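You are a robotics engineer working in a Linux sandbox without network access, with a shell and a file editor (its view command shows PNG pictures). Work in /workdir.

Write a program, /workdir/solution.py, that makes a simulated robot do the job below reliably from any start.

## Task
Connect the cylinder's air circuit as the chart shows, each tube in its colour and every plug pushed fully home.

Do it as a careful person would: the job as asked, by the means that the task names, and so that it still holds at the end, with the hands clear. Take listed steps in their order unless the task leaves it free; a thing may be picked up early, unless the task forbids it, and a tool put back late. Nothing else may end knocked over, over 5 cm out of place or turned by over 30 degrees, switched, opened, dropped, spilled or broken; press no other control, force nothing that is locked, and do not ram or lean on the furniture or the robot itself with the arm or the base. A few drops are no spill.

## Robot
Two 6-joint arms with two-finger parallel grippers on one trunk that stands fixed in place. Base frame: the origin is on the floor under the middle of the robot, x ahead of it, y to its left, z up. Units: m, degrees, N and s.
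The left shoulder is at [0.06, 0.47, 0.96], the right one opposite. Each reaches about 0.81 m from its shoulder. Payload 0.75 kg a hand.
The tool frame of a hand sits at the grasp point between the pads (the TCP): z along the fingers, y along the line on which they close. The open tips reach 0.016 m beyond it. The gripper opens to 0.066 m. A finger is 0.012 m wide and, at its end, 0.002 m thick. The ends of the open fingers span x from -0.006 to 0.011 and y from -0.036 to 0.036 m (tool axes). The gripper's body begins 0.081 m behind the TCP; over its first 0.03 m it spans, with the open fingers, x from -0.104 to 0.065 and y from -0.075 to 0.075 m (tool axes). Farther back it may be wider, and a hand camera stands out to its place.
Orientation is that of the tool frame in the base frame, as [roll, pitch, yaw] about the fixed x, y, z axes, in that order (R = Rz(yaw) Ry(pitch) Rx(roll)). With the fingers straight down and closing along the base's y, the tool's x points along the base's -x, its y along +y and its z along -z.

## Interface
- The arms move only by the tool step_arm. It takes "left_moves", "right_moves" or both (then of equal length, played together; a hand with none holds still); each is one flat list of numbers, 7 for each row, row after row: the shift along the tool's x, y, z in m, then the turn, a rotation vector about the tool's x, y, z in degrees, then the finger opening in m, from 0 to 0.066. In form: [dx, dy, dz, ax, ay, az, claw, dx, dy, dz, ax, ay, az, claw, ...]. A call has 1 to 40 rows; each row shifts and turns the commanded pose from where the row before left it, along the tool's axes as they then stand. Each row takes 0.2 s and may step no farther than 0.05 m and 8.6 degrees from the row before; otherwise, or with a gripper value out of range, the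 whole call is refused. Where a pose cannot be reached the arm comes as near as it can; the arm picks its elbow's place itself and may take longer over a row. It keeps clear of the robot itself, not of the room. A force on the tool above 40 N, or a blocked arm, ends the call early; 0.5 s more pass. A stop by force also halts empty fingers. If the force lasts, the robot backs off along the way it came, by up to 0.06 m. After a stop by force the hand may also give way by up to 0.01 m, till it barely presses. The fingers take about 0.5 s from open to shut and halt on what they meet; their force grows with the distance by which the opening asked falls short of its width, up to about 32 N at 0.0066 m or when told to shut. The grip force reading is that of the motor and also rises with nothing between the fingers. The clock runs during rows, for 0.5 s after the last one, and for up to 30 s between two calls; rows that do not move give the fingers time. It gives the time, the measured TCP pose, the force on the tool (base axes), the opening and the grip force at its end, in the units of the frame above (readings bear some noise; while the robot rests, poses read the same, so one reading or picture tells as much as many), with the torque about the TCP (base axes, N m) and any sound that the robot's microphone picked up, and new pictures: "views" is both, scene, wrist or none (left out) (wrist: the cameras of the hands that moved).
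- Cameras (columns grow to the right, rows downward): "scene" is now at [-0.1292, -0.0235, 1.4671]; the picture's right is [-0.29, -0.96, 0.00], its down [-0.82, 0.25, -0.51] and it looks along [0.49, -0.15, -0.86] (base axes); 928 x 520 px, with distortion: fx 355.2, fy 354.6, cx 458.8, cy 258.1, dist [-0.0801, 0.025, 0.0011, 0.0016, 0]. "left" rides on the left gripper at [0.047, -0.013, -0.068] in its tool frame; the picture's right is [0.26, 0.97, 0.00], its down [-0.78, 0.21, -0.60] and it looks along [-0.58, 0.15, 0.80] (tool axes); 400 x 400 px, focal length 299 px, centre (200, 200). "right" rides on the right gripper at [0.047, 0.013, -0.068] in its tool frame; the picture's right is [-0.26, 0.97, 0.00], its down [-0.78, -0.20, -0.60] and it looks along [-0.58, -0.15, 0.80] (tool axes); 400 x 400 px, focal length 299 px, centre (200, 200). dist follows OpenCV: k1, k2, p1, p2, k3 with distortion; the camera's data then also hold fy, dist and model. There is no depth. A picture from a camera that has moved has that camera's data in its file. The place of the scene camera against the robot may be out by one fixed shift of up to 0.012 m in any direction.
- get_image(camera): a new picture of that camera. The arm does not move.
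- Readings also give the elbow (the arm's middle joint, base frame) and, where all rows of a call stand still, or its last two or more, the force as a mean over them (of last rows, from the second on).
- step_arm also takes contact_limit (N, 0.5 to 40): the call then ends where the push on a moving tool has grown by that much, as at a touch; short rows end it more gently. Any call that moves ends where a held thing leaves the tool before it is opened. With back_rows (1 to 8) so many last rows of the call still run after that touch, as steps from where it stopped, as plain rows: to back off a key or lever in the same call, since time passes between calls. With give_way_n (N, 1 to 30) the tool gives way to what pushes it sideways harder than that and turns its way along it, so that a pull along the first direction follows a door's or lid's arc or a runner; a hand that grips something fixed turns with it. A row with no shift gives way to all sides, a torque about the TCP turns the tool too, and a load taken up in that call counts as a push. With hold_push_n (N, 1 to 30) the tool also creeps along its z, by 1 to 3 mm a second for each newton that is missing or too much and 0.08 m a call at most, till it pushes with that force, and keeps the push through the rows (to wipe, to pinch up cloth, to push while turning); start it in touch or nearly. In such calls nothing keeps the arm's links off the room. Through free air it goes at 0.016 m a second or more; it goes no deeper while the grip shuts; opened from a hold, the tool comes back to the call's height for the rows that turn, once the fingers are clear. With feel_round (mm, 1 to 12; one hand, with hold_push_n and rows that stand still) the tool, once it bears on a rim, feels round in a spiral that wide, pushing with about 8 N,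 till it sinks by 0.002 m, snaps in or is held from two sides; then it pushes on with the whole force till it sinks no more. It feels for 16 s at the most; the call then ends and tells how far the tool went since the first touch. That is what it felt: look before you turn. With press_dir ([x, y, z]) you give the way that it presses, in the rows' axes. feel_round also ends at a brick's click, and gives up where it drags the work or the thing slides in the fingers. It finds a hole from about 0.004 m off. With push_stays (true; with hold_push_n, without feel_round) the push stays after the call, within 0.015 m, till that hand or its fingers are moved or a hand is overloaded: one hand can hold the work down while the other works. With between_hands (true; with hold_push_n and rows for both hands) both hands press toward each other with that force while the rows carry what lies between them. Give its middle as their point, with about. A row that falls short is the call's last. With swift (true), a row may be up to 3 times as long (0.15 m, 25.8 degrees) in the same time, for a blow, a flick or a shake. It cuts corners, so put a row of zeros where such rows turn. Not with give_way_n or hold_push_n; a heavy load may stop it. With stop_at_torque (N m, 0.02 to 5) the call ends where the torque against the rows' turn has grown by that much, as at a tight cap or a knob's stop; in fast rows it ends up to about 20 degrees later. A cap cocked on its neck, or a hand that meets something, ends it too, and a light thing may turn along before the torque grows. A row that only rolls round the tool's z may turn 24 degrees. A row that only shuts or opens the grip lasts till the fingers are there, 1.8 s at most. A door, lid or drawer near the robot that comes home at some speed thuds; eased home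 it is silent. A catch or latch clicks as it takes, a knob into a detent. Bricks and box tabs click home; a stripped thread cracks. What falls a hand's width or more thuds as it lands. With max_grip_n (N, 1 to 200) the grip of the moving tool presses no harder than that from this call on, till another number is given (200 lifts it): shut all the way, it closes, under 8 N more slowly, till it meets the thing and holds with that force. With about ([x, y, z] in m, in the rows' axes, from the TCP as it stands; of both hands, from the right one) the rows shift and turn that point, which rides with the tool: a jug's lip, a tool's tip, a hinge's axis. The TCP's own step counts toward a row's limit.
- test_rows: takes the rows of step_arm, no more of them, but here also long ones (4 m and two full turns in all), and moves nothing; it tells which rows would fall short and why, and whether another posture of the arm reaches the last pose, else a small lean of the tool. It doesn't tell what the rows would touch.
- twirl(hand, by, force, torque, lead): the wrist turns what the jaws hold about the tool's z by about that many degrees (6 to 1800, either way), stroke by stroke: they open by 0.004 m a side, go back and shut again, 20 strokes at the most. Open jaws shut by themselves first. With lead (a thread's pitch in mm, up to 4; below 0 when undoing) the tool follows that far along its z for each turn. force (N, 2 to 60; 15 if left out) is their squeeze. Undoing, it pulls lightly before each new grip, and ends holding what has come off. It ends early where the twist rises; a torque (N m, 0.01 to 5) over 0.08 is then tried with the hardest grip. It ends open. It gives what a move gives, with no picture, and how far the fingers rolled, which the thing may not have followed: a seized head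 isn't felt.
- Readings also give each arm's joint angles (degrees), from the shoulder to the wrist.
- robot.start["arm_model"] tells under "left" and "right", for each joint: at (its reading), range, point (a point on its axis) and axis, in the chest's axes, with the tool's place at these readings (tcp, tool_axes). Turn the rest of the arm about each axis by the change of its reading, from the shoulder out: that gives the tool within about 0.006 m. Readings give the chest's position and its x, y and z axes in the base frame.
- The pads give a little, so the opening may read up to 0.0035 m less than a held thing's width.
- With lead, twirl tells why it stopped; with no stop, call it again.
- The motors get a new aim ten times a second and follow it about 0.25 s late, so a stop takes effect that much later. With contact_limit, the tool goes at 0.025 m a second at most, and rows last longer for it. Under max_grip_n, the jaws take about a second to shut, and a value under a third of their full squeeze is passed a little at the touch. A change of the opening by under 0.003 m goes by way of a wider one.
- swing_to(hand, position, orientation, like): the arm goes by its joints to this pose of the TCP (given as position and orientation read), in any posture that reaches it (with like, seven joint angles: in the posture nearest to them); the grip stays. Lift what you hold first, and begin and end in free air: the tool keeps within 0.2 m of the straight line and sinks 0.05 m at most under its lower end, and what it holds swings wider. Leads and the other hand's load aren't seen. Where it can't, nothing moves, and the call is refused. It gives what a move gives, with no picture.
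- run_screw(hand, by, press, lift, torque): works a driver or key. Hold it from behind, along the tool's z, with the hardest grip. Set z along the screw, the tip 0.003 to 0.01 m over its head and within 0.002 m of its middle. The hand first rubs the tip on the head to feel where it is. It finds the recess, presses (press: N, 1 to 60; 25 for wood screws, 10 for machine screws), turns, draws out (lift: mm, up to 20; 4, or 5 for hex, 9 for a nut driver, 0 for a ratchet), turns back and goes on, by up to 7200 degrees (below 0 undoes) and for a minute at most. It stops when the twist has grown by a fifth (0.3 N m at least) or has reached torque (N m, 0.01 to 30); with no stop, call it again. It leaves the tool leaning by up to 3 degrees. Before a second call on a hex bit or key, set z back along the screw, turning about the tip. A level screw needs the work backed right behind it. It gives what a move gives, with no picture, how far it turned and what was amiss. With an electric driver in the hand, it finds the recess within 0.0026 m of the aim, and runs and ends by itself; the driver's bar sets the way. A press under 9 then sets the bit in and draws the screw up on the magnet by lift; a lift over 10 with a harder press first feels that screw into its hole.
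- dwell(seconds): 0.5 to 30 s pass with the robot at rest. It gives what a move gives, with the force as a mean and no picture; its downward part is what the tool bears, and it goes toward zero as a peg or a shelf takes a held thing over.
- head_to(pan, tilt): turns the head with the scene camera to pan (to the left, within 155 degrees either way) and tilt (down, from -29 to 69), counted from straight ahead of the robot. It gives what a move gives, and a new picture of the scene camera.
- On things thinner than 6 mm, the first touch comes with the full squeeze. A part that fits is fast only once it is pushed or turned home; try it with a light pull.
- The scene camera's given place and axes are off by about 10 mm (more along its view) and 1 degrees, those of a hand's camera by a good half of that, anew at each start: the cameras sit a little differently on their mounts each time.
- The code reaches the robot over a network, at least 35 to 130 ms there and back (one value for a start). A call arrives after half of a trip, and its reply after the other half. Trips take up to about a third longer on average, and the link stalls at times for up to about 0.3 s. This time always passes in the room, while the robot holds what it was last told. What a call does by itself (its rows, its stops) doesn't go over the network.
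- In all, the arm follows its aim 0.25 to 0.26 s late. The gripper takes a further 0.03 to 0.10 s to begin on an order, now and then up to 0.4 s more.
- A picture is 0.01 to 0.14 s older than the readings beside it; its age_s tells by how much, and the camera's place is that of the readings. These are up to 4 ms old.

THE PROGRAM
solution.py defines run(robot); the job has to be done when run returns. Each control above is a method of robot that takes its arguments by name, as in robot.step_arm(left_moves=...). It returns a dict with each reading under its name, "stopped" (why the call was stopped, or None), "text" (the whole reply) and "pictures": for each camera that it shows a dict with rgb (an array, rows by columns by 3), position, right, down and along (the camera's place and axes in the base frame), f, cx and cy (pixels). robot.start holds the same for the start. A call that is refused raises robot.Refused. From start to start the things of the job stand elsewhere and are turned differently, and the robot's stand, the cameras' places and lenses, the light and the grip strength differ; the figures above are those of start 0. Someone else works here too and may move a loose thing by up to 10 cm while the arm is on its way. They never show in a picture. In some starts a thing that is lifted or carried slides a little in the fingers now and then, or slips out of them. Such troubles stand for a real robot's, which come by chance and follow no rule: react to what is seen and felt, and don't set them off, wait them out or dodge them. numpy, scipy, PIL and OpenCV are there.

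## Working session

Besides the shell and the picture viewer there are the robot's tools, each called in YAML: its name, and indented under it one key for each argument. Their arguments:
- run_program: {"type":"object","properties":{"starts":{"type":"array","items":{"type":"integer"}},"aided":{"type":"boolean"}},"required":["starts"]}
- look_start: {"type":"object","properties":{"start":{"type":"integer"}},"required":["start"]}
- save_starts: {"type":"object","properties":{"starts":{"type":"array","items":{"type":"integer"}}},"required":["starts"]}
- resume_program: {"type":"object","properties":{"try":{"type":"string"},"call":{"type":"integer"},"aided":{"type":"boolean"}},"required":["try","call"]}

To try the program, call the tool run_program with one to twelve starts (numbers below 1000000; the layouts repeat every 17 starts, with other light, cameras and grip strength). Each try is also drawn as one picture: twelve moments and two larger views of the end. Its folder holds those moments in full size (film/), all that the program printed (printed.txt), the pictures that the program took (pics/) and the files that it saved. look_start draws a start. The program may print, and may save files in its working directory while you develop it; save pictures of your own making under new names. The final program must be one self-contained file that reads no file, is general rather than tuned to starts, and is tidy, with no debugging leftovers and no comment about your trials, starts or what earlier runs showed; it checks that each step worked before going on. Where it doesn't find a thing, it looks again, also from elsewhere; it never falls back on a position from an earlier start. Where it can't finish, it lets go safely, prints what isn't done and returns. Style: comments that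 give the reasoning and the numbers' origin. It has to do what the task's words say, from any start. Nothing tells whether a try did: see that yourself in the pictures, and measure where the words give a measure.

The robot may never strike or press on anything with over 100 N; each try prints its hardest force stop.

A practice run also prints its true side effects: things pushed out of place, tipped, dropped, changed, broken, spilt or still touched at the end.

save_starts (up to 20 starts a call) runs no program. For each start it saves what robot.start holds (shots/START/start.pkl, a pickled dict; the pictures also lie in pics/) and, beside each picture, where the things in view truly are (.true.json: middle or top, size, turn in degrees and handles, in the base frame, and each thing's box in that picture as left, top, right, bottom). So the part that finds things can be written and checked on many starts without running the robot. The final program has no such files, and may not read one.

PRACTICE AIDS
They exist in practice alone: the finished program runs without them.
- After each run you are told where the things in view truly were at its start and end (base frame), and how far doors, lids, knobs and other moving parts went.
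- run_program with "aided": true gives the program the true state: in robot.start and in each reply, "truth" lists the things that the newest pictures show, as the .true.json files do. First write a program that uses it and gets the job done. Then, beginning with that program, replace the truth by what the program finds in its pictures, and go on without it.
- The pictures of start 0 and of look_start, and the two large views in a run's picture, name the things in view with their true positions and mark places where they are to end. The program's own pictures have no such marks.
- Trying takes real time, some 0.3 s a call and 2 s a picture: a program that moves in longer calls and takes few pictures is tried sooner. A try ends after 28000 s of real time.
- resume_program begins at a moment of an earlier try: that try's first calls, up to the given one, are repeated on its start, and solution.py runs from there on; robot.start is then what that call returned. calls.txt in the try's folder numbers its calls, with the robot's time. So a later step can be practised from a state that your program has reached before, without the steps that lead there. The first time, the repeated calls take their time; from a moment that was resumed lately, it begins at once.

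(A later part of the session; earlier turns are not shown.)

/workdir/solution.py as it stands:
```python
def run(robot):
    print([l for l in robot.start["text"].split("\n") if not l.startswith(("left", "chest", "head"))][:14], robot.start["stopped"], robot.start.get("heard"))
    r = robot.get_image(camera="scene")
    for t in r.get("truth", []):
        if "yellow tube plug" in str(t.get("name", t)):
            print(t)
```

```bash
cd /workdir; cp /tmp/final_034.py solution.py; sed -n 768,1240p solution.py
```

```text
    "red": [(27, 179), (-31, 158), (-89, 136), (-138, 144)]}.items()}
# A plug's look from afar, as (distance ahead of its middle in mm, distance aside, weight): colour on the sleeve
# and on the tube behind it, none beside them or on the metal ahead. A perfect plug matches 1.5, a bare tube 0.8.
PLUG_PATTERN = np.array([(s, t, 1 / 12) for s in (-2.5, -7, -11.5, -16) for t in (-4, 0, 4)]
                        + [(s, 0, 0.5 / 3) for s in (-23, -27, -31)]
                        + [(s, t, -0.8 / 6) for s in (-3, -9, -15) for t in (-10, 10)]
                        + [(s, t, -0.6 / 5) for s, t in ((4, -4), (4, 4), (7, 0), (11, 0), (16, 0))]
                        + [(s, t, -0.4 / 4) for s in (-24, -29) for t in (-6.5, 6.5)])
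# How many points of the plug's edge model lie on its sleeve, and how many on sleeve and stem, which are round.
SLEEVE_POINTS, ROUND_POINTS = 28, 44
# A tube is traced in steps of about half the radius of its sharpest bend.
TRACE_STEP = 0.008


def lookup(image, pixels):
    """Values of an image at these pixels; zero outside it."""
    flat = np.clip(pixels, -9, 9999).astype(np.float32).reshape(-1, pixels.shape[-2], 2)
    return cv2.remap(image, flat, None, cv2.INTER_LINEAR).reshape(pixels.shape[:-1] + image.shape[2:])


def edge_normals(pixels):
    """From pairs of pixels along edges, the first of each pair and the edge's normal there."""
    return pixels[:, ::2], unit(pixels[:, 1::2] - pixels[:, ::2])[..., ::-1] * [-1, 1]


def edge_pairs(a, b, count):
    """Points spread along the edge from `a` to `b`, each with a point just beyond it that gives the direction."""
    return [a + np.outer([i, i + 0.1], b - a) / (count + 1) for i in range(1, count + 1)]


class View:
    """A picture with its camera, whose place and axes can be corrected by a shift and a turn in its own frame."""

    def __init__(self, picture, shift=(0, 0, 0), turn=NO_TURN):
        axes = np.column_stack([picture[key] for key in ("right", "down", "along")])
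        self.place, self.axes = picture["position"] + axes @ shift, axes @ turn
        self.focal = np.array([picture["f"], picture.get("fy", picture["f"])])
        self.centre = np.array([picture["cx"], picture["cy"]]) - 0.5
        self.distortion = np.array(picture.get("dist", np.zeros(5)), float)
        rgb = picture["rgb"].astype(np.float32)
        # Bench, board and wall are grey, so the nearly grey pixels give the camera's colour cast.
        high = rgb.max(2)
        grey = (high - rgb.min(2) < 0.25 * high) & (high > 70) & (high < 245)
        if grey.sum() > 500:
            rgb /= np.median(rgb[grey] / rgb[grey].mean(1, keepdims=True), 0)
        r, g, b = np.moveaxis(rgb, 2, 0)
        self.rgb, self.light, self.edge_maps = rgb, rgb.max(2), {}
        # Each tint is about zero on grey and on the other colours, and is scaled so that on its own
        # colour it equals the brightness.
        self.tint = {"red": (r - 1.3 * g + 0.3 * b) / 0.8, "yellow": (np.minimum(r, g) - b) / 0.7,
                     "blue": (b - np.maximum(r, g)) / 0.5, "teal": (g - r - np.abs(g - b)) / 0.55,
                     "green": (g - np.maximum(r, b)) / 0.45}

    def fill_in(self, other):
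        """Takes over from a second view, from the same place, what the black fingers hide in this one."""
        hidden = other.light > self.light
        self.light = np.maximum(self.light, other.light)
        self.tint = {colour: np.where(hidden, other.tint[colour], tint) for colour, tint in self.tint.items()}

    def share(self, colour, blur=0.6):
        """How much of each pixel has this colour, from 0 to 1, whether in light or in shade."""
        return cv2.GaussianBlur(np.clip(self.tint[colour] / (self.light + 8), 0, 1), (0, 0), blur)

    def shares(self, colours, blur, point):
        """The share of each of these colours, blurred by a length that is taken at the distance of `point`."""
        return {colour: self.share(colour, blur / self.pixel_size(point)) for colour in colours}

    def away_from(self, colour):
        """How many pixels each lies from one of this colour. From afar, a tube gives a share of only about 0.3."""
        return cv2.distanceTransform((self.share(colour, 0.4) < 0.17).astype(np.uint8), cv2.DIST_L2, 5)

    def edges(self, blur):
        """Crests of the colour gradient, from 0 to 1, as vectors at twice its angle, so that its sign drops out."""
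        if blur not in self.edge_maps:
            # The square root evens out the grain between light and shade.
            image = cv2.GaussianBlur(np.sqrt(self.rgb + 8), (0, 0), blur)
            x, y = (cv2.Sobel(image, -1, *order) * blur / 8 for order in ((1, 0), (0, 1)))
            size = np.sqrt((x * x + y * y).sum(2)) + 1e-6
            crest = (size / (cv2.dilate(size, np.ones((3, 3))) + 0.02)) ** 2 * size / (size + 0.15)
            doubled = np.dstack([(x * x - y * y).sum(2), 2 * (x * y).sum(2)])
            self.edge_maps[blur] = doubled * (crest / size**2)[..., None]
        return self.edge_maps[blur]

    def project(self, points):
        local = (points - self.place) @ self.axes
        x, y = np.moveaxis(local[..., :2] / np.maximum(local[..., 2:], 1e-3), -1, 0)
        if self.distortion.any():
            k1, k2, p1, p2, k3 = self.distortion
            rr = x * x + y * y
            radial = 1 + rr * (k1 + rr * (k2 + rr * k3))
            x, y = (x * radial + 2 * p1 * x * y + p2 * (rr + 2 * x * x),
                    y * radial + p1 * (rr + 2 * y * y) + 2 * p2 * x * y)
        return np.stack([x, y], -1) * self.focal + self.centre

    def shows(self, pixels, margin=0):
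        return np.all((margin <= pixels) & (pixels <= np.array(self.light.shape[::-1]) - 1 - margin), -1)

    def sample(self, image, points):
        return lookup(image, self.project(points))

    def rays(self, pixels):
        plain = ((pixels - self.centre) / self.focal).reshape(-1, 1, 2)
        flat = cv2.undistortPoints(plain, np.eye(3), self.distortion)[:, 0]
        return unit(np.c_[flat, np.ones(len(flat))] @ self.axes.T)

    def pixel_size(self, point):
        return (point - self.place) @ self.axes[:, 2] / self.focal[0]


def climb(score, spread, stages, firmness, count=600):
    """Parameters near zero that give the best score, found by the cross-entropy method.

    `score` takes rows of parameters and a stage, from coarse to fine. `spread` is how far each
    parameter is expected from zero; straying by that much costs `firmness` of the score.
    """
    random = np.random.default_rng(0)
    mean, scatter = np.zeros(len(spread)), np.eye(len(spread))
    for stage in stages:
        guesses = random.multivariate_normal(mean, scatter, count, method="cholesky")
        value = score(guesses * spread, stage) - firmness * (guesses**2).sum(1)
        best = guesses[np.argsort(-value)[:count // 12]] - mean
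        mean, scatter = mean + best.mean(0), 0.75 * best.T @ best / len(best) + 0.25 * scatter
    return mean * spread


def camera_shift(view, place, axes, gap):
    """How far a hand camera sits from its given place, by the outline of the last 11 mm of the black fingers."""
    front, rear = FINGERTIP + [0, gap / 2, 0]
    outline = [front + [0.0024, 0.0062, -0.011], front + [0, 0.002, 0], front, rear, rear + [-0.0027, 0, -0.011]]
    pairs = np.array([pair for edge in zip(outline, outline[1:], (6, 1, 6, 4)) for pair in edge_pairs(*edge)])
    points = place + np.r_[pairs, pairs[:, ::-1] * [1, -1, 1]].reshape(-1, 3) @ axes.T
    # All that is brighter than 110 is simply not finger.
    light = np.sqrt(np.minimum(cv2.GaussianBlur(view.light, (0, 0), 0.6), 110) / 110)

    def score(shifts, width):
        pixels, outward = edge_normals(view.project(points - (shifts @ view.axes.T)[:, None]))
        return np.mean([lookup(light, pixels + outward * w) - lookup(light, pixels - outward * w)
                        for w in (width / 2, width)], (0, 2))

    return climb(score, np.array([0.005, 0.005, 0.012]), [16] * 3 + [8] * 4 + [4] * 4 + [1.5] * 8, 0.002, 2400)


def marks_match(view, shares, marks, place):
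    """Mean share of the right colour at a thing's marks, where `place` carries them from the thing's frame."""
    return np.concatenate([view.sample(shares[colour], place(spots)) for colour, spots in marks.items()], -1).mean(-1)


def find_marked(view, marks, xs, ys, height, yaws):
    """Match, place and yaw of the thing with these marks, searched for all over the ranges `xs` and `ys`."""
    grid = np.stack(np.meshgrid(np.arange(*xs, 0.004), np.arange(*ys, 0.004), [height]), -1).reshape(-1, 1, 3)
    shares = view.shares(marks, 0.005, grid.mean((0, 1)))
    match = np.array([marks_match(view, shares, marks, lambda spots: grid + spots @ rot_z(yaw).T) for yaw in yaws])
    i, j = np.unravel_index(match.argmax(), match.shape)
    return match[i, j], grid[j, 0], yaws[i]


def find_chart(view, origin):
    """Match, foot and yaw of the chart, which stands behind the board."""
    xs, ys = origin[0] + np.array([0.12, 0.42]), origin[1] + np.array([-0.3, 0.35])
    return find_marked(view, CHART_MARKS, xs, ys, TABLE, range(-12, 13, 2))


def fit_board(view, origin, pivot, shift, turn):
    """Place of port M14, turn about `pivot` that brings the board onto its picture, and how well it matches.

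    `shift` and `turn` are the errors to be expected.
    """
    blurs = [0.012] * 3 + [0.008] * 4 + [0.005] * 6 + [0.0035] * 10
    shares = {blur: view.shares(BOARD_MARKS, blur, origin) for blur in set(blurs)}

    def score(guesses, blur):
        origins, turns = origin + guesses[:, None, :3], Rotation.from_rotvec(guesses[:, 3:]).inv().as_matrix()
        return marks_match(view, shares[blur], BOARD_MARKS, lambda spots: pivot + (origins + spots - pivot) @ turns)

    best = climb(score, np.repeat([shift, np.radians(turn)], 3), blurs, 0.001, 2400)
    return origin + best[:3], rot_about(best[3:]), score(best[None], blurs[-1])[0]


def fit_port(view, port, spread, depth, name=None):
    """Middle of a port's top, from its blue collar and the light ring round its bore, and how well they match.

    It is expected within `spread` of `port` across the line of sight, and within `depth` along it.
    Given its `name`, the rest of the board has to fit round it, so that no neighbour is taken for it.
    """
    around = np.array([heading(a) for a in range(0, 360, 15)])
    ray, side = unit(port - view.place), unit(np.cross(UP, port - view.place))
    sight, reach = np.array([side, np.cross(side, ray), ray]), np.array([spread, spread, depth])
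    flanks = np.array([sign * side * COLLAR_RADIUS - UP * down for sign in (-1, 1) for down in (0.002, 0.004, 0.006)])
    outline = np.r_[around * COLLAR_RADIUS, around * BORE_RING_RADIUS, flanks]
    outward = np.r_[around, -around, np.repeat([-side, side], 3, 0)]
    tubes = cv2.dilate((view.share("red") + view.share("yellow") > 0.35).astype(np.float32), np.ones((3, 3)))

    def contrast(image, places, width, used):
        """How much bluer it is just inside the outline than just outside.

        The picture's border must not count as an edge. What a tube in front hides counts as a faint one.
        """
        inner, outer = (view.project(places[:, None] + outline[used] + outward[used] * w) for w in (-width, width))
        step = (lookup(image, inner) - lookup(image, outer)) * (view.shows(inner) & view.shows(outer))
        return (step + (0.15 - step) * np.maximum(lookup(tubes, inner), lookup(tubes, outer))).mean(1)

    # First the best place on a grid that reaches twice as far as expected, then the exact edges.
    counts = (2 * reach / [0.0008, 0.0008, 0.005] + 0.5).astype(int)
    grid = np.stack(np.meshgrid(*[np.arange(-n, n + 1) * 2 / max(n, 1) for n in counts]), -1).reshape(-1, 3)
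    grid = grid[np.linalg.norm(grid, axis=1) <= 2]
    places = port + grid * reach @ sight
    rough = contrast(view.share("blue", 1.2), places, 0.0016, slice(0, None, 2)) - 0.02 * (grid**2).sum(1)
    if name:
        shares = view.shares(BOARD_MARKS, 0.002, port)
        rough += 2 * marks_match(view, shares, BOARD_MARKS, lambda spots: places[:, None] - PORTS[name] + spots)
    port = places[rough.argmax()]
    used = view.shows(view.project(port + outline), 6)
    # With less than a third of the outline in the picture, the middle would be a guess.
    if used.sum() < 16:
        return port, 0
    tint = cv2.GaussianBlur(view.tint["blue"], (0, 0), 0.6)
    tint /= max(np.percentile(view.sample(tint, port + around * (COLLAR_RADIUS + BORE_RING_RADIUS) / 2), 85), 30)
    port = port + climb(lambda shifts, width: contrast(tint, port + shifts @ sight, width, used),
                        np.minimum(reach, [0.002, 0.002, 0.004]), [0.0012] * 5 + [0.0007] * 12, 0.0005) @ sight
    return port, contrast(view.share("blue"), port[None], 0.0012, used)[0]


def refine_board(view, origin, turn, pivot):
    """Like fit_board, but exact, from single ports in a hand camera's view. The third value is how many agree."""
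    layout = np.array(list(PORTS.values()))

    def places(pose):
        return pivot + (pose[:3] + layout - pivot) @ rot_about(pose[3:]).T

    def misses(pose, pixels, seen):
        # A turn of 0.15 rad weighs as much as a pixel; that only matters if few ports are seen.
        return np.r_[(view.project(places(pose)) - pixels)[seen].ravel(), pose[3:] / 0.15]

    pose = np.r_[origin, rot_vector(turn)]
    for spread in (0.008, 0.003):
        ports, matches = zip(*(fit_port(view, port, spread, spread) for port in places(pose)))
        pixels, seen = view.project(np.array(ports)), np.array(matches) > 0.13
        pose = least_squares(misses, pose, loss="soft_l1", x_scale=0.01, args=(pixels, seen)).x
    agree = seen & (np.linalg.norm(view.project(places(pose)) - pixels, axis=1) < 2)
    return pose[:3], rot_about(pose[3:]), agree.sum()


def plug_model():
    """Pairs of points along a plug's edges, with x toward the eye and z toward the tip: sleeve, stem, hex nut.

    An edge is given by its ends, as (radius in mm, degrees round, mm ahead of the middle), and a number of points.
    """
    r, back, nut, end = np.array([PLUG_RADIUS, -SLEEVE, TIP - STEM, TIP]) * 1000
    sleeve = [(r, 86, 0), (r, 86, back + 3), (4.5, 86, back), (2.8, 86, back)]
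    sleeve += [(radius, -angle, ahead) for radius, angle, ahead in reversed(sleeve)] + [(r, 0, 0), sleeve[0]]
    edges = list(zip(sleeve, sleeve[1:], (8, 2, 1, 0, 1, 2, 8, 3, 3)))
    for side in (-1, 1):
        edges.append(((2.9, 88 * side, nut + 1.5), (2.9, 88 * side, end - 0.6), 6))
        edges.append(((2.4, 0, end), (2.4, 45 * side, end), 2))
    edges += [((7.5, a, ahead), (7.5, a + 60, ahead), 4) for a in (-90, -30, 30) for ahead in (0, nut)]
    edges += [((7.5, a, 0), (7.5, a, nut), 3) for a in (-90, -30, 30, 90)]
    pairs = []
    for *ends, count in edges:
        pairs += edge_pairs(*(heading(angle) * radius + UP * ahead for radius, angle, ahead in ends), count)
    return np.array(pairs) / 1000


PLUG_MODEL = plug_model()


def plug_edges(view, middles, tips, rolls, count=None):
    """Pixels on the edges of plugs in these poses, and the edges' normals there, outward on the sleeve."""
    aside = unit(np.cross(tips, middles - view.place))
    near = np.cross(tips, aside)
    c, s = np.cos(rolls)[:, None], np.sin(rolls)[:, None]
    facing, rolled = np.stack([near, aside, tips], 1), np.stack([c * near + s * aside, c * aside - s * near, tips], 1)
    round_parts, nut = (part.reshape(-1, 3) for part in np.split(PLUG_MODEL[:count], [ROUND_POINTS]))
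    return edge_normals(view.project(middles[:, None] + np.concatenate([round_parts @ facing, nut @ rolled], 1)))


def fit_plug(view, colour, plug, shift, turn):
    """A plug that is expected within `shift` and `turn` of this one, and how well it matches (0.35 to 0.6 if clear).

    The sleeve's colour finds it. Its pitch toward the camera only shows in the nut, so a second fit takes all edges.
    """
    share, size = view.share(colour), view.pixel_size(plug.middle)
    aside = unit(np.cross(plug.tip, plug.middle - view.place))
    across = np.array([aside, np.cross(aside, plug.tip)])

    def poses(guesses):
        sight = np.array([aside, unit(plug.middle - view.place), plug.tip])
        return plug.middle + guesses[:, :3] @ sight, unit(plug.tip + guesses[:, 3:5] @ across), guesses[:, 5]

    def colour_step(guesses, width):
        pixels, outward = plug_edges(view, *poses(guesses), SLEEVE_POINTS)
        outward *= max(width / size, 1.3)
        return (lookup(share, pixels - outward) - lookup(share, pixels + outward)).mean(1)

    def edge_strength(guesses, blur):
        pixels, normals = plug_edges(view, *poses(guesses))
        x, y = np.moveaxis(normals, -1, 0)
        doubled = np.stack([x * x - y * y, 2 * x * y], -1)
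        return np.maximum((lookup(view.edges(blur), pixels) * doubled).sum(-1), 0).mean(1)

    spread = np.r_[np.broadcast_to(shift, 3), np.radians([turn, 3, 1])]
    middles, tips, _ = poses(climb(colour_step, spread, [0.002] * 4 + [0.001] * 8, 0.003)[None])
    plug = Plug(middles[0], tips[0])
    spread = np.r_[0.0005, 0.004, 0.0005, np.radians([1.5, 7, 15])]
    best = climb(edge_strength, spread, [1.6] * 5 + [1.0] * 6 + [0.7] * 12, 0.0005, 1200)[None]
    middles, tips, _ = poses(best)
    return Plug(middles[0], tips[0]), min(edge_strength(best, 0.7)[0], colour_step(best, 0.001)[0])


def find_plugs(view, colour, bench, locate, tips, size):
    """Loose plugs of a colour as (match, plug), the best first.

    `locate` gives the place of a sleeve that is seen along a ray, or None. `tips` are the
    directions in which it may point, and `size` is about what a pixel spans there.
    """
    share = view.share(colour, 0.4)
    for point in bench.fixed_colour(colour):
        if view.pixel_size(point) > 1e-4:
            centre, radius = np.round(view.project(point) * 8).astype(int), int(8 * 0.009 / view.pixel_size(point))
            cv2.circle(share, centre, radius, 0, -1, shift=3)
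    # Blurred by 4 mm, a sleeve stands out from its thinner tube.
    blurred = cv2.GaussianBlur(share, (0, 0), np.clip(0.004 / size, 1.2, 12))
    peaks = np.argwhere((blurred > 0.3) & (blurred == cv2.dilate(blurred, np.ones((5, 5)))))[:, ::-1]
    nudges = np.array([(x, y, 0) for x in range(-4, 5, 2) for y in range(-4, 5, 2)]) @ view.axes.T / 1000
    ahead, aside = PLUG_PATTERN[:, :1] / 1000 + SLEEVE_CENTRE, PLUG_PATTERN[:, 1:2] / 1000
    found, distinct = [], []
    for ray in view.rays(peaks.astype(float)) if len(peaks) else ():
        sleeve = locate(ray)
        if sleeve is None:
            continue
        pattern = tips[:, None] * ahead + unit(np.cross(tips, ray))[:, None] * aside
        match = view.sample(share, sleeve + nudges[:, None, None] + pattern) @ PLUG_PATTERN[:, 2]
        i, j = np.unravel_index(match.argmax(), match.shape)
        sleeve = locate(unit(sleeve + nudges[i] - view.place))
        if sleeve is not None:
            found.append((match[i, j], Plug(sleeve + tips[j] * SLEEVE_CENTRE, tips[j])))
    for match, plug in sorted(found, key=lambda pair: -pair[0]):
        if all(distance(plug.middle, other.middle) > 0.02 for _, other in distinct):
            distinct.append((match, plug))
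    return distinct


def find_lying(view, colour, bench):
    """Plugs that lie anywhere on the bench, taken to rest on whatever stands there."""
    levels = np.arange(PARTS_TOP, TABLE - 0.001, -0.002)

    def resting_on(level, ray):
        return view.place + np.multiply.outer((level + PLUG_RADIUS - view.place[2]) / ray[2], ray)

    def locate(ray):
        if ray[2] > -0.25:
            return None
        # If the ray meets a part's side, the plug overhangs that part's edge. Nothing lies on what is above the ports.
        tops = bench.height(resting_on(levels, ray))
        top = tops[np.argmax(tops >= levels - 0.001)]
        return resting_on(min(top, PARTS_TOP), ray) if top <= PORT_TOP else None

    size = (view.place[2] - TABLE) / max(-view.axes[2, 2], 0.6) / view.focal[0]
    return find_plugs(view, colour, bench, locate, np.array([heading(a) for a in range(0, 360, 10)]), size)


def find_near(view, colour, bench, expected, within, axis):
    """The plug that is seen best within this distance of an expected one, perhaps turned about `axis`; or None."""
    sleeve = sleeve_of(expected)

    def locate(ray):
        place = view.place + ray * (ray @ (sleeve - view.place))
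        return place if distance(place, sleeve) < within else None

    tips = np.array([rot_about(axis * np.radians(a)) @ expected.tip for a in range(0, 360, 10)])
    for rough, plug in find_plugs(view, colour, bench, locate, tips, view.pixel_size(sleeve))[:3]:
        # The colours tell the distance only roughly, so the fit is made twice.
        for depth in (within / 2, 0.004):
            plug, match = fit_plug(view, colour, plug, (0.003, depth, 0.003), 8)
        # A bend of tube passes neither test well. A plug passes one of them amply, even if it is partly hidden.
        if (rough > 0.8 and match > 0.25) or (rough > 0.6 and match > 0.33):
            return plug
    return None


def trace_tube(views, colour, bench, plug, port=None):
    """The course of the tube that leaves a plug, up to 0.04 m from its end, and how badly each point fits the views.

    Many courses are drawn on step by step, and those are kept that bend least and keep to the colour in all views.
    If the tube is known to end at a `port`, they also have to keep within reach of that.
    """
    aways = [view.away_from(colour) for view in views]
    lights = [cv2.GaussianBlur(view.light, (0, 0), 1) for view in views]

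    def misses(points):
        """Each view that shows a point counts up to 1, at 7 mm off the colour. It takes two to fix a point."""
        total, seen = 0, 0
        for view, away, light in zip(views, aways, lights):
            pixels = view.project(points)
            shown = lookup(light, pixels) > 50
            total += shown * np.minimum(lookup(away, pixels) * view.pixel_size(points) / 0.007, 1)
            seen += shown
        return total + 0.4 * np.maximum(2 - seen, 0) ** 2

    random, tries, kept = np.random.default_rng(0), 24, 1500
    courses, costs = (plug.middle - np.outer([SLEEVE - TRACE_STEP, SLEEVE], plug.tip))[None], np.zeros(1)
    for step in range(int((TUBE_LENGTH - 0.04) / TRACE_STEP)):
        before = unit(courses[:, -1] - courses[:, -2])[:, None]
        ahead = unit(before + random.normal(0, 0.3, (len(courses), tries, 3)))
        points = courses[:, -1:] + ahead * TRACE_STEP
        costs = (costs[:, None] + misses(points) + 1.5 * ((ahead - before) ** 2).sum(2)).ravel()
        best = np.argsort(costs)[:8 * kept]
        courses, costs = courses[best // tries], costs[best]
        points, ahead = points.reshape(-1, 3)[best], ahead.reshape(-1, 3)[best]
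        # A tube neither enters the bench nor runs back along itself.
        costs += 2 * (points[:, 2] < bench.height(points) - 0.003)
        costs += 0.7 * (np.linalg.norm(courses[:, :-2] - points[:, None], axis=2) < 0.012).any(1)
        if port:
            to_go = np.linalg.norm(points - sleeve_of(bench.seated(port)), axis=1)
            costs += 2 * (to_go > TUBE_LENGTH - step * TRACE_STEP)
        # Of the courses that end within 3 mm and head the same way, only the best goes on.
        order = np.argsort(costs)
        firsts = np.unique(np.round(np.c_[points / 0.003, ahead * 1.5])[order], axis=0, return_index=True)[1]
        best = order[np.sort(firsts)[:kept]]
        courses, costs = np.concatenate([courses[best], points[best, None]], 1), costs[best]
    return courses[0, 1:], misses(courses[0, 1:])


def fit_stretch(views, colour, stretch):
    """The shift that lays a stretch of tube on its colour in these views, and how well it then matches."""
    blurs = [0.007] * 4 + [0.004] * 5 + [0.002] * 8
    shares = {blur: [view.shares([colour], blur, stretch.mean(0))[colour] for view in views] for blur in set(blurs)}

    def score(shifts, blur):
        points = stretch + shifts[:, None]
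        return np.mean([view.sample(share, points) for view, share in zip(views, shares[blur])], (0, 2))

    shift = climb(score, np.full(3, 0.012), blurs, 0.01, 1200)
    return shift, score(shift[None], blurs[-1])[0]


def stands_in(view, bench, name):
    """How much of the right colour shows where a port's plug would have its sleeve, give or take 3 mm."""
    steps = (-0.003, 0, 0.003)
    nudges = np.array(list(product(steps, steps, [0])))
    sleeve = bench.port(name) + list(product([0], steps, (0.014, 0.018, 0.022)))
    return view.sample(view.share(PORT_COLOUR[name]), sleeve + nudges[:, None]).mean(1).max()


def shows_plugged(view, bench, name):
    """Whether a plug stands in a port. Its sleeve gives about 0.8; a blue collar or a tube gives at most 0.6."""
    return stands_in(view, bench, name) > 0.68


def gaps_between(view, colour, points):
    """For each two points, the widest break in pixels, up to 30, on the best way between them along this colour."""
    away = view.away_from(colour)
    columns, rows = np.clip(np.round(view.project(np.array(points))), 0, np.array(away.shape[::-1]) - 1).astype(int).T
    gaps = np.zeros((len(points), len(points)))
    for reach in range(1, 16):
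        parts = cv2.connectedComponents((away <= reach).astype(np.uint8))[1][rows, columns]
        gaps += 2 * ((parts[:, None] != parts) | (parts == 0))
    return gaps


# ---------------------------------------------------------------------------------------------------- The hands

# A port in clear view matches 0.35 to 0.7; what is no port matches up to 0.2.
NO_PORT, LEAST_PORT = 0.2, 0.27
# From right above, a port lies on the picture's border. So it is measured from behind and beside, where it shows
# whole next to the plug. A tube may hang in the way, so each attempt looks from another place and settles for
# a poorer match. As (behind, outward, above, least match), for the plug's tip.
LOOKOUTS = ((0.035, 0.013, 0.018, 0.38), (0.045, -0.016, 0.026, 0.33),
            (0.03, 0.022, 0.014, 0.3), (0.05, 0, 0.03, LEAST_PORT))
# Both arms reach this point with ease, and a plug that hangs there is above all that stands on the board.
MEETING_POINT = np.array([0.33, 0, 0.88])
# The finger gap reads 0 mm on nothing, 1 to 3 on a tube, about 5 on a stem, 11.5 on a sleeve and 13.5 on a nut.
EMPTY_GAP, TUBE_GAP, SLEEVE_GAP, WIDEST_GAP = 0.0005, 0.003, 0.0102, 0.0145
```

```bash
cd /workdir; sed -n 395,590p solution.py; sed -n 1228,1402p solution.py; sed -n 1464,1510p solution.py
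```

```text
def sleeve_of(plug):
    return plug.middle - plug.tip * SLEEVE_CENTRE


def lie_alike(a, b):
    """Whether two sightings are of one plug that has not moved, within the scene camera's scatter."""
    return distance(a.middle, b.middle) < 0.012 and angle_between(a.tip, b.tip) < 30


def hand_points(hand, opening):
    """Points on the outside of a hand, in its tool frame; the first eight are the fingertips' corners.

    In order: the wedge-shaped fingers, the camera, the fingers' rail, the gripper's motor and the wrist.
    """
    def box(xs, ys, zs):
        return list(product(xs, ys, zs))

    points = []
    for share in (0, 0.15, 0.3, 0.5, 0.75, 1):
        x, y = FINGERTIP[:, 0] + np.array([0.024, -0.027]) * share, opening / 2 + 0.002 + 0.028 * share
        points += box(x, (-y, -opening / 2, opening / 2, y), [FINGERTIP[0, 2] - 0.074 * share])
    camera = -0.013 if hand == "left" else 0.013
    points += box((0.04, 0.065), camera + np.array([-0.012, 0, 0.012]), (-0.068, -0.09))
    points += box((-0.02, 0.02), np.linspace(-0.075, 0.075, 11), (-0.081, -0.108))
    points += box((-0.12, -0.1, -0.08, -0.05), (-0.02, -0.007, 0.007, 0.02), (-0.107, -0.13, -0.15))
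    points += box((-0.035, 0.035), (-0.035, 0, 0.035), (-0.13, -0.16, -0.19, -0.22))
    return np.array(points)


class Bench:
    """Where the board is, which ports are plugged, and how high things stand on the bench."""

    def __init__(self, origin, chart, chart_yaw, plugged=()):
        self.origin, self.chart, self.chart_yaw, self.plugged = origin, chart, chart_yaw, set(plugged)
        # Ports in which a plug may stand without being latched.
        self.doubtful = set()
        # The loose plugs as last seen, and the grasps that have failed, each with its plug.
        self.lying, self.missed = [], []

    def port(self, name):
        return self.origin + PORTS[name]

    def anchor(self, ports):
        """The one of a tube's ports that is plugged already, or None."""
        return next((name for name in ports if name in self.plugged), None)

    def seated(self, name):
        """A plug that is home in this port."""
        return Plug(self.port(name) + UP * (TIP - STEM), -UP)

    def fixed_colour(self, colour):
        """Points on what might be taken for a lying plug of this colour: seated plugs, collars, the supply hose."""
        seated = [self.port(name) + UP * height for name in self.plugged for height in (0.013, 0.021)
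                  if PORT_COLOUR[name] == colour]
        if colour != "blue":
            return seated
        hose = [self.origin + np.array([x, 178, z]) / 1000 for x, z in ((-66, -22), (-75, -22), (-84, -24), (-87, -32))]
        return seated + [self.port(name) - UP * 0.003 for name in PORTS] + hose

    def height(self, points, margin=0.0):
        """Top of what stands under each point or within `margin` of it."""
        ports = [(x - 0.008, x + 0.008, y - 0.008, y + 0.008, 0.035 * (name in self.plugged))
                 for name, (x, y, _) in PORTS.items()]
        x0, x1, y0, y1, top = np.array([*PARTS.values(), *ports]).T
        x, y = np.moveaxis(points[..., None, :2] - self.origin[:2], -1, 0)
        wide = np.asarray(margin)[..., None]
        over = (x0 - wide < x) & (x < x1 + wide) & (y0 - wide < y) & (y < y1 + wide)
        # The chart's place is only known to 0.01 m.
        behind, along, _ = np.moveaxis((points - self.chart) @ rot_z(self.chart_yaw), -1, 0)
        chart = TABLE + (behind + margin + 0.01) / CHART_LEAN * (np.abs(along) < CHART_HALF_WIDTH + margin + 0.01)
        deck = DECK_TOP * (points[..., 0] < DECK_FRONT + margin)
        return np.maximum.reduce([np.where(over, PORT_TOP + top, TABLE).max(-1), chart, deck])

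    def near_plug(self, points, room, but=None):
        """Whether, seen from above, a point is within `room` of a loose plug's axis. `but` is a plug to leave out."""
        for plug in self.lying:
            along, aside, _ = np.transpose((points - plug.middle) @ rot_z(bearing(plug.tip)))
            beyond = along - np.clip(along, -SLEEVE, TIP - STEM)
            if np.any(np.hypot(beyond, aside) < room) and not (but and lie_alike(plug, but)):
                return True
        return False

    def is_open_table(self, point):
        """Whether a point is well clear of the board, the chart and the bench's edges.

        Those are 0.27 m in front of the board's middle and over 0.5 m to either side.
        """
        x, y, _ = point - self.origin - BOARD_MIDDLE
        return x > -0.2 and abs(y) < 0.47 and self.height(point, 0.03) <= TABLE

    def clearance(self, hand, place, axes, opening, slack=0.003):
        """Least height of the hand, its fingertips apart, over what is within `slack` of it.

        The hand's orientation may be off by some 5 degrees, so the slack grows by 0.08 of the distance from the TCP.
        """
        local = hand_points(hand, opening)[8:]
        points = place + local @ axes.T
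        return (points[:, 2] - self.height(points, slack + 0.08 * np.linalg.norm(local, axis=1))).min()


# ---------------------------------------------------------------------------------------------------- Planning

# The fingers' slant to a plug, the best first. At the port it is also their lean from upright.
# Below 50 the gripper's motor meets the table at the grasp; above 66 the camera no longer sees the port.
PLUGGING_SLANTS = (55, 52, 58, 61, 64, 66)
# This leaves 7 mm on either side of the sleeve.
GRASP_OPENING = 0.026
# Where there is no room for that, a plug can still be fetched out with the fingers less open: by its sleeve,
# by the tube right behind it or by its stem. As (along, opening, the slants that keep the fingers off the rest).
TIGHT_GRIPS = ((0, 0.019, (75, 90, 105)), (-0.019, 0.014, (75, 90)), (0.0255, 0.014, (90, 105)))
# What it costs that there is no grasp at all: more than the most awkward one.
NO_GRASP = 12

# `flipped` has the camera on the side of the plug's tube. `swing` is how far the hand is turned off the plug's
# direction; the closing pads bring the plug into line. `roll` leans the hand to one side. `along` moves the
# grasp from the sleeve toward the tip, and `slack` is the room kept beside the fingers.
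Grasp = namedtuple("Grasp", "cost hand slant flipped swing roll along opening slack",
                   defaults=(False, 0, 0, 0, GRASP_OPENING, 0.003))
# A way to hold a plug, whatever its place.
Way = namedtuple("Way", "cost hand slant flipped")
# A hand, the port it plugs into, the ways to hold the plug for that, and where the tube's other plug is to lie.
Route = namedtuple("Route", "cost hand port ways site")
# Points along the stretch by which a tube is taken, and the poses through which it is then dragged.
Drag = namedtuple("Drag", "stretch poses")

# Ways to hold a plug that is only handed over, and ways to hold one that is only laid somewhere better.
LIFTING_WAYS = [Way(abs(slant - 65) / 15, hand, slant, False) for hand in SHOULDER for slant in (65, 55, 75, 90)]
CARRYING_WAYS = [Way(abs(slant - 90) / 15, hand, slant, flipped) for hand in SHOULDER
                 for flipped, slants in ((False, (90, 75, 105, 60, 52)), (True, (90, 75, 105))) for slant in slants]


def ways_of(hand, ways):
    return [way for way in ways if way.hand == hand]


def within_reach(hand, place, axes):
    """Whether the arm reaches a pose with some degrees of each joint to spare for the small moves that follow."""
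    q, spare = inverse(hand, place, axes), np.array([5, 3, 6, 8, 5, 8])
    return q is not None and np.all((JOINT_LOW + spare <= q) & (q <= JOINT_HIGH - spare))


def seat(slant, flipped=False):
    """A plug, in the tool frame, that is well gripped with the fingers at `slant` to it.

    The fingertips reach past its axis by nearly its radius, and stay 3 mm behind the nut:
    gripped by the nut, which is wider than the sleeve, a plug pivots at a light touch.
    """
    s, c = np.sin(np.radians(slant)), np.cos(np.radians(slant))
    tip, below = np.array([[s, 0, c], [-c, 0, s]]) * [-1 if flipped else 1, 1, 1]
    return Plug(tip * ((FINGERTIP @ tip).max() + 0.003) + below * ((FINGERTIP @ below).max() - 0.0057), tip)


def approach(bench, hand, name, slant):
    """Azimuth from which this hand has room to push a plug into a port at this slant, or None.

    If it can, the wrist stays bent by 10 degrees: when it is straight, feeling for the bore sets it spinning.
    """
    port = bench.port(name)
    for least_bend, turn in product((10, 0), (0, -6, 6, -12, 12, -18, 18)):
        azimuth = bearing(port - SHOULDER[hand]) + turn
        axes = leaning(azimuth, slant)
        place = port + UP * (TIP - STEM) - axes @ seat(slant).middle
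        if (within_reach(hand, place, axes) and within_reach(hand, place + UP * 0.06, axes)
                and abs(inverse(hand, place, axes)[4]) >= least_bend
                and bench.clearance(hand, place, axes, GRASP_OPENING) > 0.006):
            return azimuth
    return None


def plugging_ways(bench, name):
    """The ways to hold a plug in which it can go straight on into this port."""
    return [Way(abs(slant - PLUGGING_SLANTS[0]) / 5, hand, slant, False)
            for hand, slant in product(SHOULDER, PLUGGING_SLANTS) if approach(bench, hand, name, slant) is not None]


def grasp_pose(plug, grasp):
    """TCP and tool axes for a grasp of this plug."""
    tip = rot_z(grasp.swing) @ plug.tip
    above = rot_about(tip * np.radians(grasp.roll)) @ unit(UP - tip * tip[2])
    s, c = np.sin(np.radians(grasp.slant)), np.cos(np.radians(grasp.slant))
    z, x = c * tip - s * above, (s * tip + c * above) * (-1 if grasp.flipped else 1)
    axes = np.c_[x, np.cross(z, x), z]
    return plug.middle + plug.tip * grasp.along - axes @ seat(grasp.slant, grasp.flipped).middle, axes


def can_grasp(bench, plug, grasp):
    """Whether a grasp, and the look from above it, are in reach, with only the fingertips near the bench."""
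    place, axes = grasp_pose(plug, grasp)
    if not all(within_reach(grasp.hand, place + UP * height, axes) for height in (0, 0.07)):
        return False
    fingertips = place + hand_points(grasp.hand, grasp.opening)[:8] @ axes.T
    return ((fingertips[:, 2] - bench.height(fingertips, grasp.slack)).min() > -0.004
            and bench.clearance(grasp.hand, place, axes, grasp.opening, grasp.slack) > 0.003 + max(grasp.slack, 0)
            and not bench.near_plug(fingertips, PLUG_RADIUS + grasp.slack, plug))


# A port in clear view matches 0.35 to 0.7; what is no port matches up to 0.2.
NO_PORT, LEAST_PORT = 0.2, 0.27
# From right above, a port lies on the picture's border. So it is measured from behind and beside, where it shows
# whole next to the plug. A tube may hang in the way, so each attempt looks from another place and settles for
# a poorer match. As (behind, outward, above, least match), for the plug's tip.
LOOKOUTS = ((0.035, 0.013, 0.018, 0.38), (0.045, -0.016, 0.026, 0.33),
            (0.03, 0.022, 0.014, 0.3), (0.05, 0, 0.03, LEAST_PORT))
# Both arms reach this point with ease, and a plug that hangs there is above all that stands on the board.
MEETING_POINT = np.array([0.33, 0, 0.88])
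# The finger gap reads 0 mm on nothing, 1 to 3 on a tube, about 5 on a stem, 11.5 on a sleeve and 13.5 on a nut.
EMPTY_GAP, TUBE_GAP, SLEEVE_GAP, WIDEST_GAP = 0.0005, 0.003, 0.0102, 0.0145


class Hand(Arm):
    """An arm with its camera, and what it can do with a plug."""

    def __init__(self, robot, hand):
        super().__init__(robot, hand)
        self.outward = 1 if hand == "left" else -1
        given = View(robot.start["pictures"][hand])
        self.camera_place, self.camera_axes = (given.place - self.place) @ self.axes, self.axes.T @ given.axes
        # How far the camera truly sits from its given place, and the single estimates of that.
        self.shift, self.shifts = np.zeros(3), [camera_shift(given, self.place, self.axes, self.gap)]
        # How the board appears to this arm in its plugging posture: shifted by `offset`, turned by `tilt`.
        self.offset, self.tilt = np.zeros(3), NO_TURN
        # The held plug in the tool frame, and how it was grasped.
        self.held, self.grasp = None, None
        # The camera judges distance worst. This is how much farther off it puts a port than it is, as found by feel.
        self.overshoot = 0.0

    def look(self, tilt=NO_TURN):
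        """A new view, with a known error of the hand's orientation taken out. It also tells where the hand now is."""
        view = View(self.robot.get_image(camera=self.hand)["pictures"][self.hand])
        self.axes = view.axes @ self.camera_axes.T
        self.place = view.place - self.axes @ self.camera_place
        self.joints = with_wrist_fixed(self.hand, self.joints, self.place)
        if not self.held and len(self.shifts) < 12:
            # Something dark behind a fingertip spoils an estimate, so the one that most others agree with is taken.
            self.shifts.append(camera_shift(view, self.place, self.axes, self.gap))
            self.shift = min(self.shifts, key=lambda one: sum(min(distance(one, o), 0.002) for o in self.shifts))
        view.place = self.place + tilt.T @ (view.place + view.axes @ self.shift - self.place)
        view.axes = tilt.T @ view.axes
        return view

    def carry(self, bench, place, axes, height=0.0, step=0.04):
        """Up, across and down to a pose, crossing at `height` or as much higher as clears the bench by 0.02 m."""
        def is_clear(joints):
            return bench.clearance(self.hand, *forward(self.hand, joints)[:2], self.opening) > 0.02

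        def plan():
            goal = inverse(self.hand, place, axes, self.joints)
            if goal is None:
                return None
            for level in (height or min(self.place[2], place[2])) + np.arange(0, 0.25, 0.02):
                up = self.path_to(at_height(self.place, max(self.place[2], level)), self.joints, self.joints, step)
                across = self.path_to(at_height(place, max(place[2], level)), goal, up[-1], step)
                if all(map(is_clear, up[-1:] + across[:-1])):
                    break
            return up + across + self.path_to(place, goal, across[-1], ROW_SHIFT / 2)

        return self.pursue(plan)

    def park(self, bench):
        """Out of the scene camera's way, and of the other arm's."""
        place, axes = np.array([0.3, 0.5 * self.outward, 1.1]), leaning(-30 * self.outward, 10)
        if distance(self.place, place) > 0.03:
            # Down among the plugs there is no room to open wide.
            if self.place[2] > 0.9:
                self.opening = WIDE_OPEN
            if bench:
                self.carry(bench, place, axes, 1.0, 0.048)
            self.swing(inverse(self.hand, place, axes))
            self.set_fingers(WIDE_OPEN)

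    def study_fingers(self, openings):
        """Looks at the empty fingers at these openings, and so in front of different things. Gives the last view."""
        for opening in openings:
            self.set_fingers(opening, rows=2)
            view = self.look()
        return view

    def survey(self, bench):
        """Learns where this arm's readings put the board, from nearly its plugging posture. True if it is seen."""
        # Three ports fit any pose; only more than that are a check.
        centre, most = bench.origin + BOARD_MIDDLE, 3
        self.study_fingers((0.045, 0.025))
        for turn in (0, 15, -15):
            azimuth = self.azimuth_to(centre) + turn
            self.carry(bench, centre - heading(azimuth) * 0.17 + UP * 0.13, leaning(azimuth, 25))
            view = self.study_fingers((WIDE_OPEN,) if turn else (0.025, 0.045, WIDE_OPEN))
            origin, tilt, _ = fit_board(view, bench.origin, self.place, 0.012, 1.5)
            origin, tilt, count = refine_board(view, origin, tilt, self.place)
            if count > most and distance(origin, bench.origin) < 0.05:
                self.offset, self.tilt, most = origin - bench.origin, tilt, count
            if most > 5:
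                break
        return most > 3

    def look_over(self, bench, spot, far=0.24):
        """A view of the bench round a spot, in the board's frame, from as steeply above as this arm reaches."""
        azimuth = self.azimuth_to(spot)
        # The camera looks 36 degrees farther ahead than the fingers point.
        poses = [(spot - leaning(azimuth, lean + 36)[:, 2] * far, leaning(azimuth, lean)) for lean in (5, 12, 19, 26)]
        self.carry(bench, *next((pose for pose in poses if within_reach(self.hand, *pose)), poses[-1]))
        view = self.look(self.tilt)
        view.place = view.place - self.offset
        return view

    def look_round(self, bench, spot):
        """Like look_over, but from so far that the whole board shows, by which the view is made exact; or None."""
        view = self.look_over(bench, spot, 0.36)
        view.fill_in(self.study_fingers((0.0,)))
        self.park(bench)
        origin, turn, match = fit_board(view, bench.origin, view.place, 0.012, 2)
        view.place, view.axes = view.place + bench.origin - origin, turn.T @ view.axes
        # The board matches about 0.6, and less the more of its ports are plugged.
        return view if match > 0.35 else None

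    def see_lying(self, bench, colour, expected, within):
        """The plug that lies within this distance of an expected one, as this hand sees it; or None."""
        view = self.look()
        plug = find_near(view, colour, bench, expected, within, UP)
        if plug:
            # A finger that hides part of the sleeve makes it look thin, and so too far off.
            ray = unit(plug.middle - view.place)
            beyond = (plug.middle - expected.middle) @ ray
            if beyond > 0.7 * within:
                return Plug(plug.middle - ray * beyond, plug.tip)
        return plug

    def see_held(self, view, colour, tilt=NO_TURN):
        """Finds the plug between the fingers anew, as it may have slid. False if none is there."""
        axes = tilt.T @ self.axes
        expected = Plug(self.place + axes @ self.held.middle, axes @ self.held.tip)
        for shift, turn in ((0.002, 4), (0.006, 10)):
            plug, match = fit_plug(view, colour, expected, shift, turn)
            if match > 0.3:
                self.held = Plug((plug.middle - self.place) @ axes, plug.tip @ axes)
                return True
        return False

    def grip(self, colour, grasp, lift):
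        """Shuts the fingers, lifts, and checks that they hold the plug. Lets go if they do not."""
        self.grasp, self.held = grasp, seat(grasp.slant, grasp.flipped)
        self.set_fingers(0.0)
        holds = (EMPTY_GAP if grasp.along else SLEEVE_GAP) < self.gap < WIDEST_GAP
        if holds and lift:
            holds = self.follow([self.nearby(self.place + UP * lift)])
        # Held by its stem or tube, a plug is only fetched out, and need not be measured.
        if holds and (grasp.along or self.see_held(self.look(), colour)):
            return True
        self.let_go()
        return False

    def let_go(self):
        """Opens the fingers, no wider than for a grasp, and draws them back."""
        self.held = None
        self.set_fingers(GRASP_OPENING)
        self.draw_back()

    def draw_back(self):
        """Draws the fingers back along themselves, then up."""
        back = self.place - self.axes[:, 2] * 0.035 + UP * 0.01
        self.follow([self.nearby(back), self.nearby(back + UP * 0.04)])

    def inspect(self, bench, colour, plug, grasp):
        """Looks at a lying plug from above its grasp; gives it as this hand sees it, or None."""
        place, axes = grasp_pose(plug, grasp._replace(along=0))
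        self.opening = 0.05
        if not self.carry(bench, place + UP * 0.07, axes, 0.95):
            return None
        # The errors of the scene camera and of this arm's readings may add up to 0.035 m.
        return self.see_lying(bench, colour, plug, 0.035)

        self.let_go()

    def see_upright(self, bench, colour, plug, azimuth, within, steady):
        """A plug that hangs or stands near this one, or None. It may swing, so it is seen twice within `steady`."""
        for look in range(6):
            view, before = self.look(self.tilt), plug
            plug = find_near(view, colour, bench, before, max(within / (1 + look), 0.015), heading(azimuth))
            if not plug or angle_between(plug.tip, -UP) > 45:
                return None
            if look and distance(plug.middle, before.middle) < steady:
                break
            self.wait(0.8)
        return plug

    def take_upright(self, bench, colour, plug, azimuth, slant, stages):
        """Grips a plug that hangs or stands tip down. `stages` are (distance to look from, how far off it may be)."""
        ahead = heading(azimuth)
        for stage, (short, within) in enumerate(stages):
            axes = leaning(azimuth, slant + np.degrees(np.arcsin(-plug.tip @ ahead)))
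            place, axes = plug.middle - axes @ seat(slant).middle + (UP * 0.3 - ahead) * short, self.tilt @ axes
            arrived = self.travel(place, axes, 0.015) if stage else self.carry(bench, place, axes)
            plug = arrived and self.see_upright(bench, colour, plug, azimuth, within, 0.002 + short / 20)
            if not plug:
                return False
        place = plug.middle - self.tilt.T @ self.axes @ seat(slant).middle
        return self.settle(place, 0.001, 0.001) and self.grip(colour, Grasp(0, self.hand, slant), 0)

    def to_tip(self, axes):
        """From the TCP to the held plug's tip, when the tool's axes read so."""
        return self.tilt.T @ axes @ (self.held.middle + self.held.tip * TIP)

    def tip_place(self):
        return self.place + self.to_tip(self.axes)

    def slant(self):
        return np.degrees(np.arctan2(self.held.tip[0], self.held.tip[2]))

    def holds_well(self):
        """Whether the plug still sits so that it can be plugged in: within 8 degrees of the ways that are planned."""
        return self.gap > 0.008 and self.slant() < max(PLUGGING_SLANTS) + 8 and abs(self.held.tip[1]) < 0.14

    def plugging_axes(self, azimuth, dip=0):
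        """Tool axes with the held plug pointing down, or the hand dipped from that by some degrees."""
        return self.tilt @ leaning(azimuth, self.slant() - dip)

    def hang(self, bench, point):
        """Lifts the whole tube, brings its free plug to hang at this point, and lets its swinging die down."""
```

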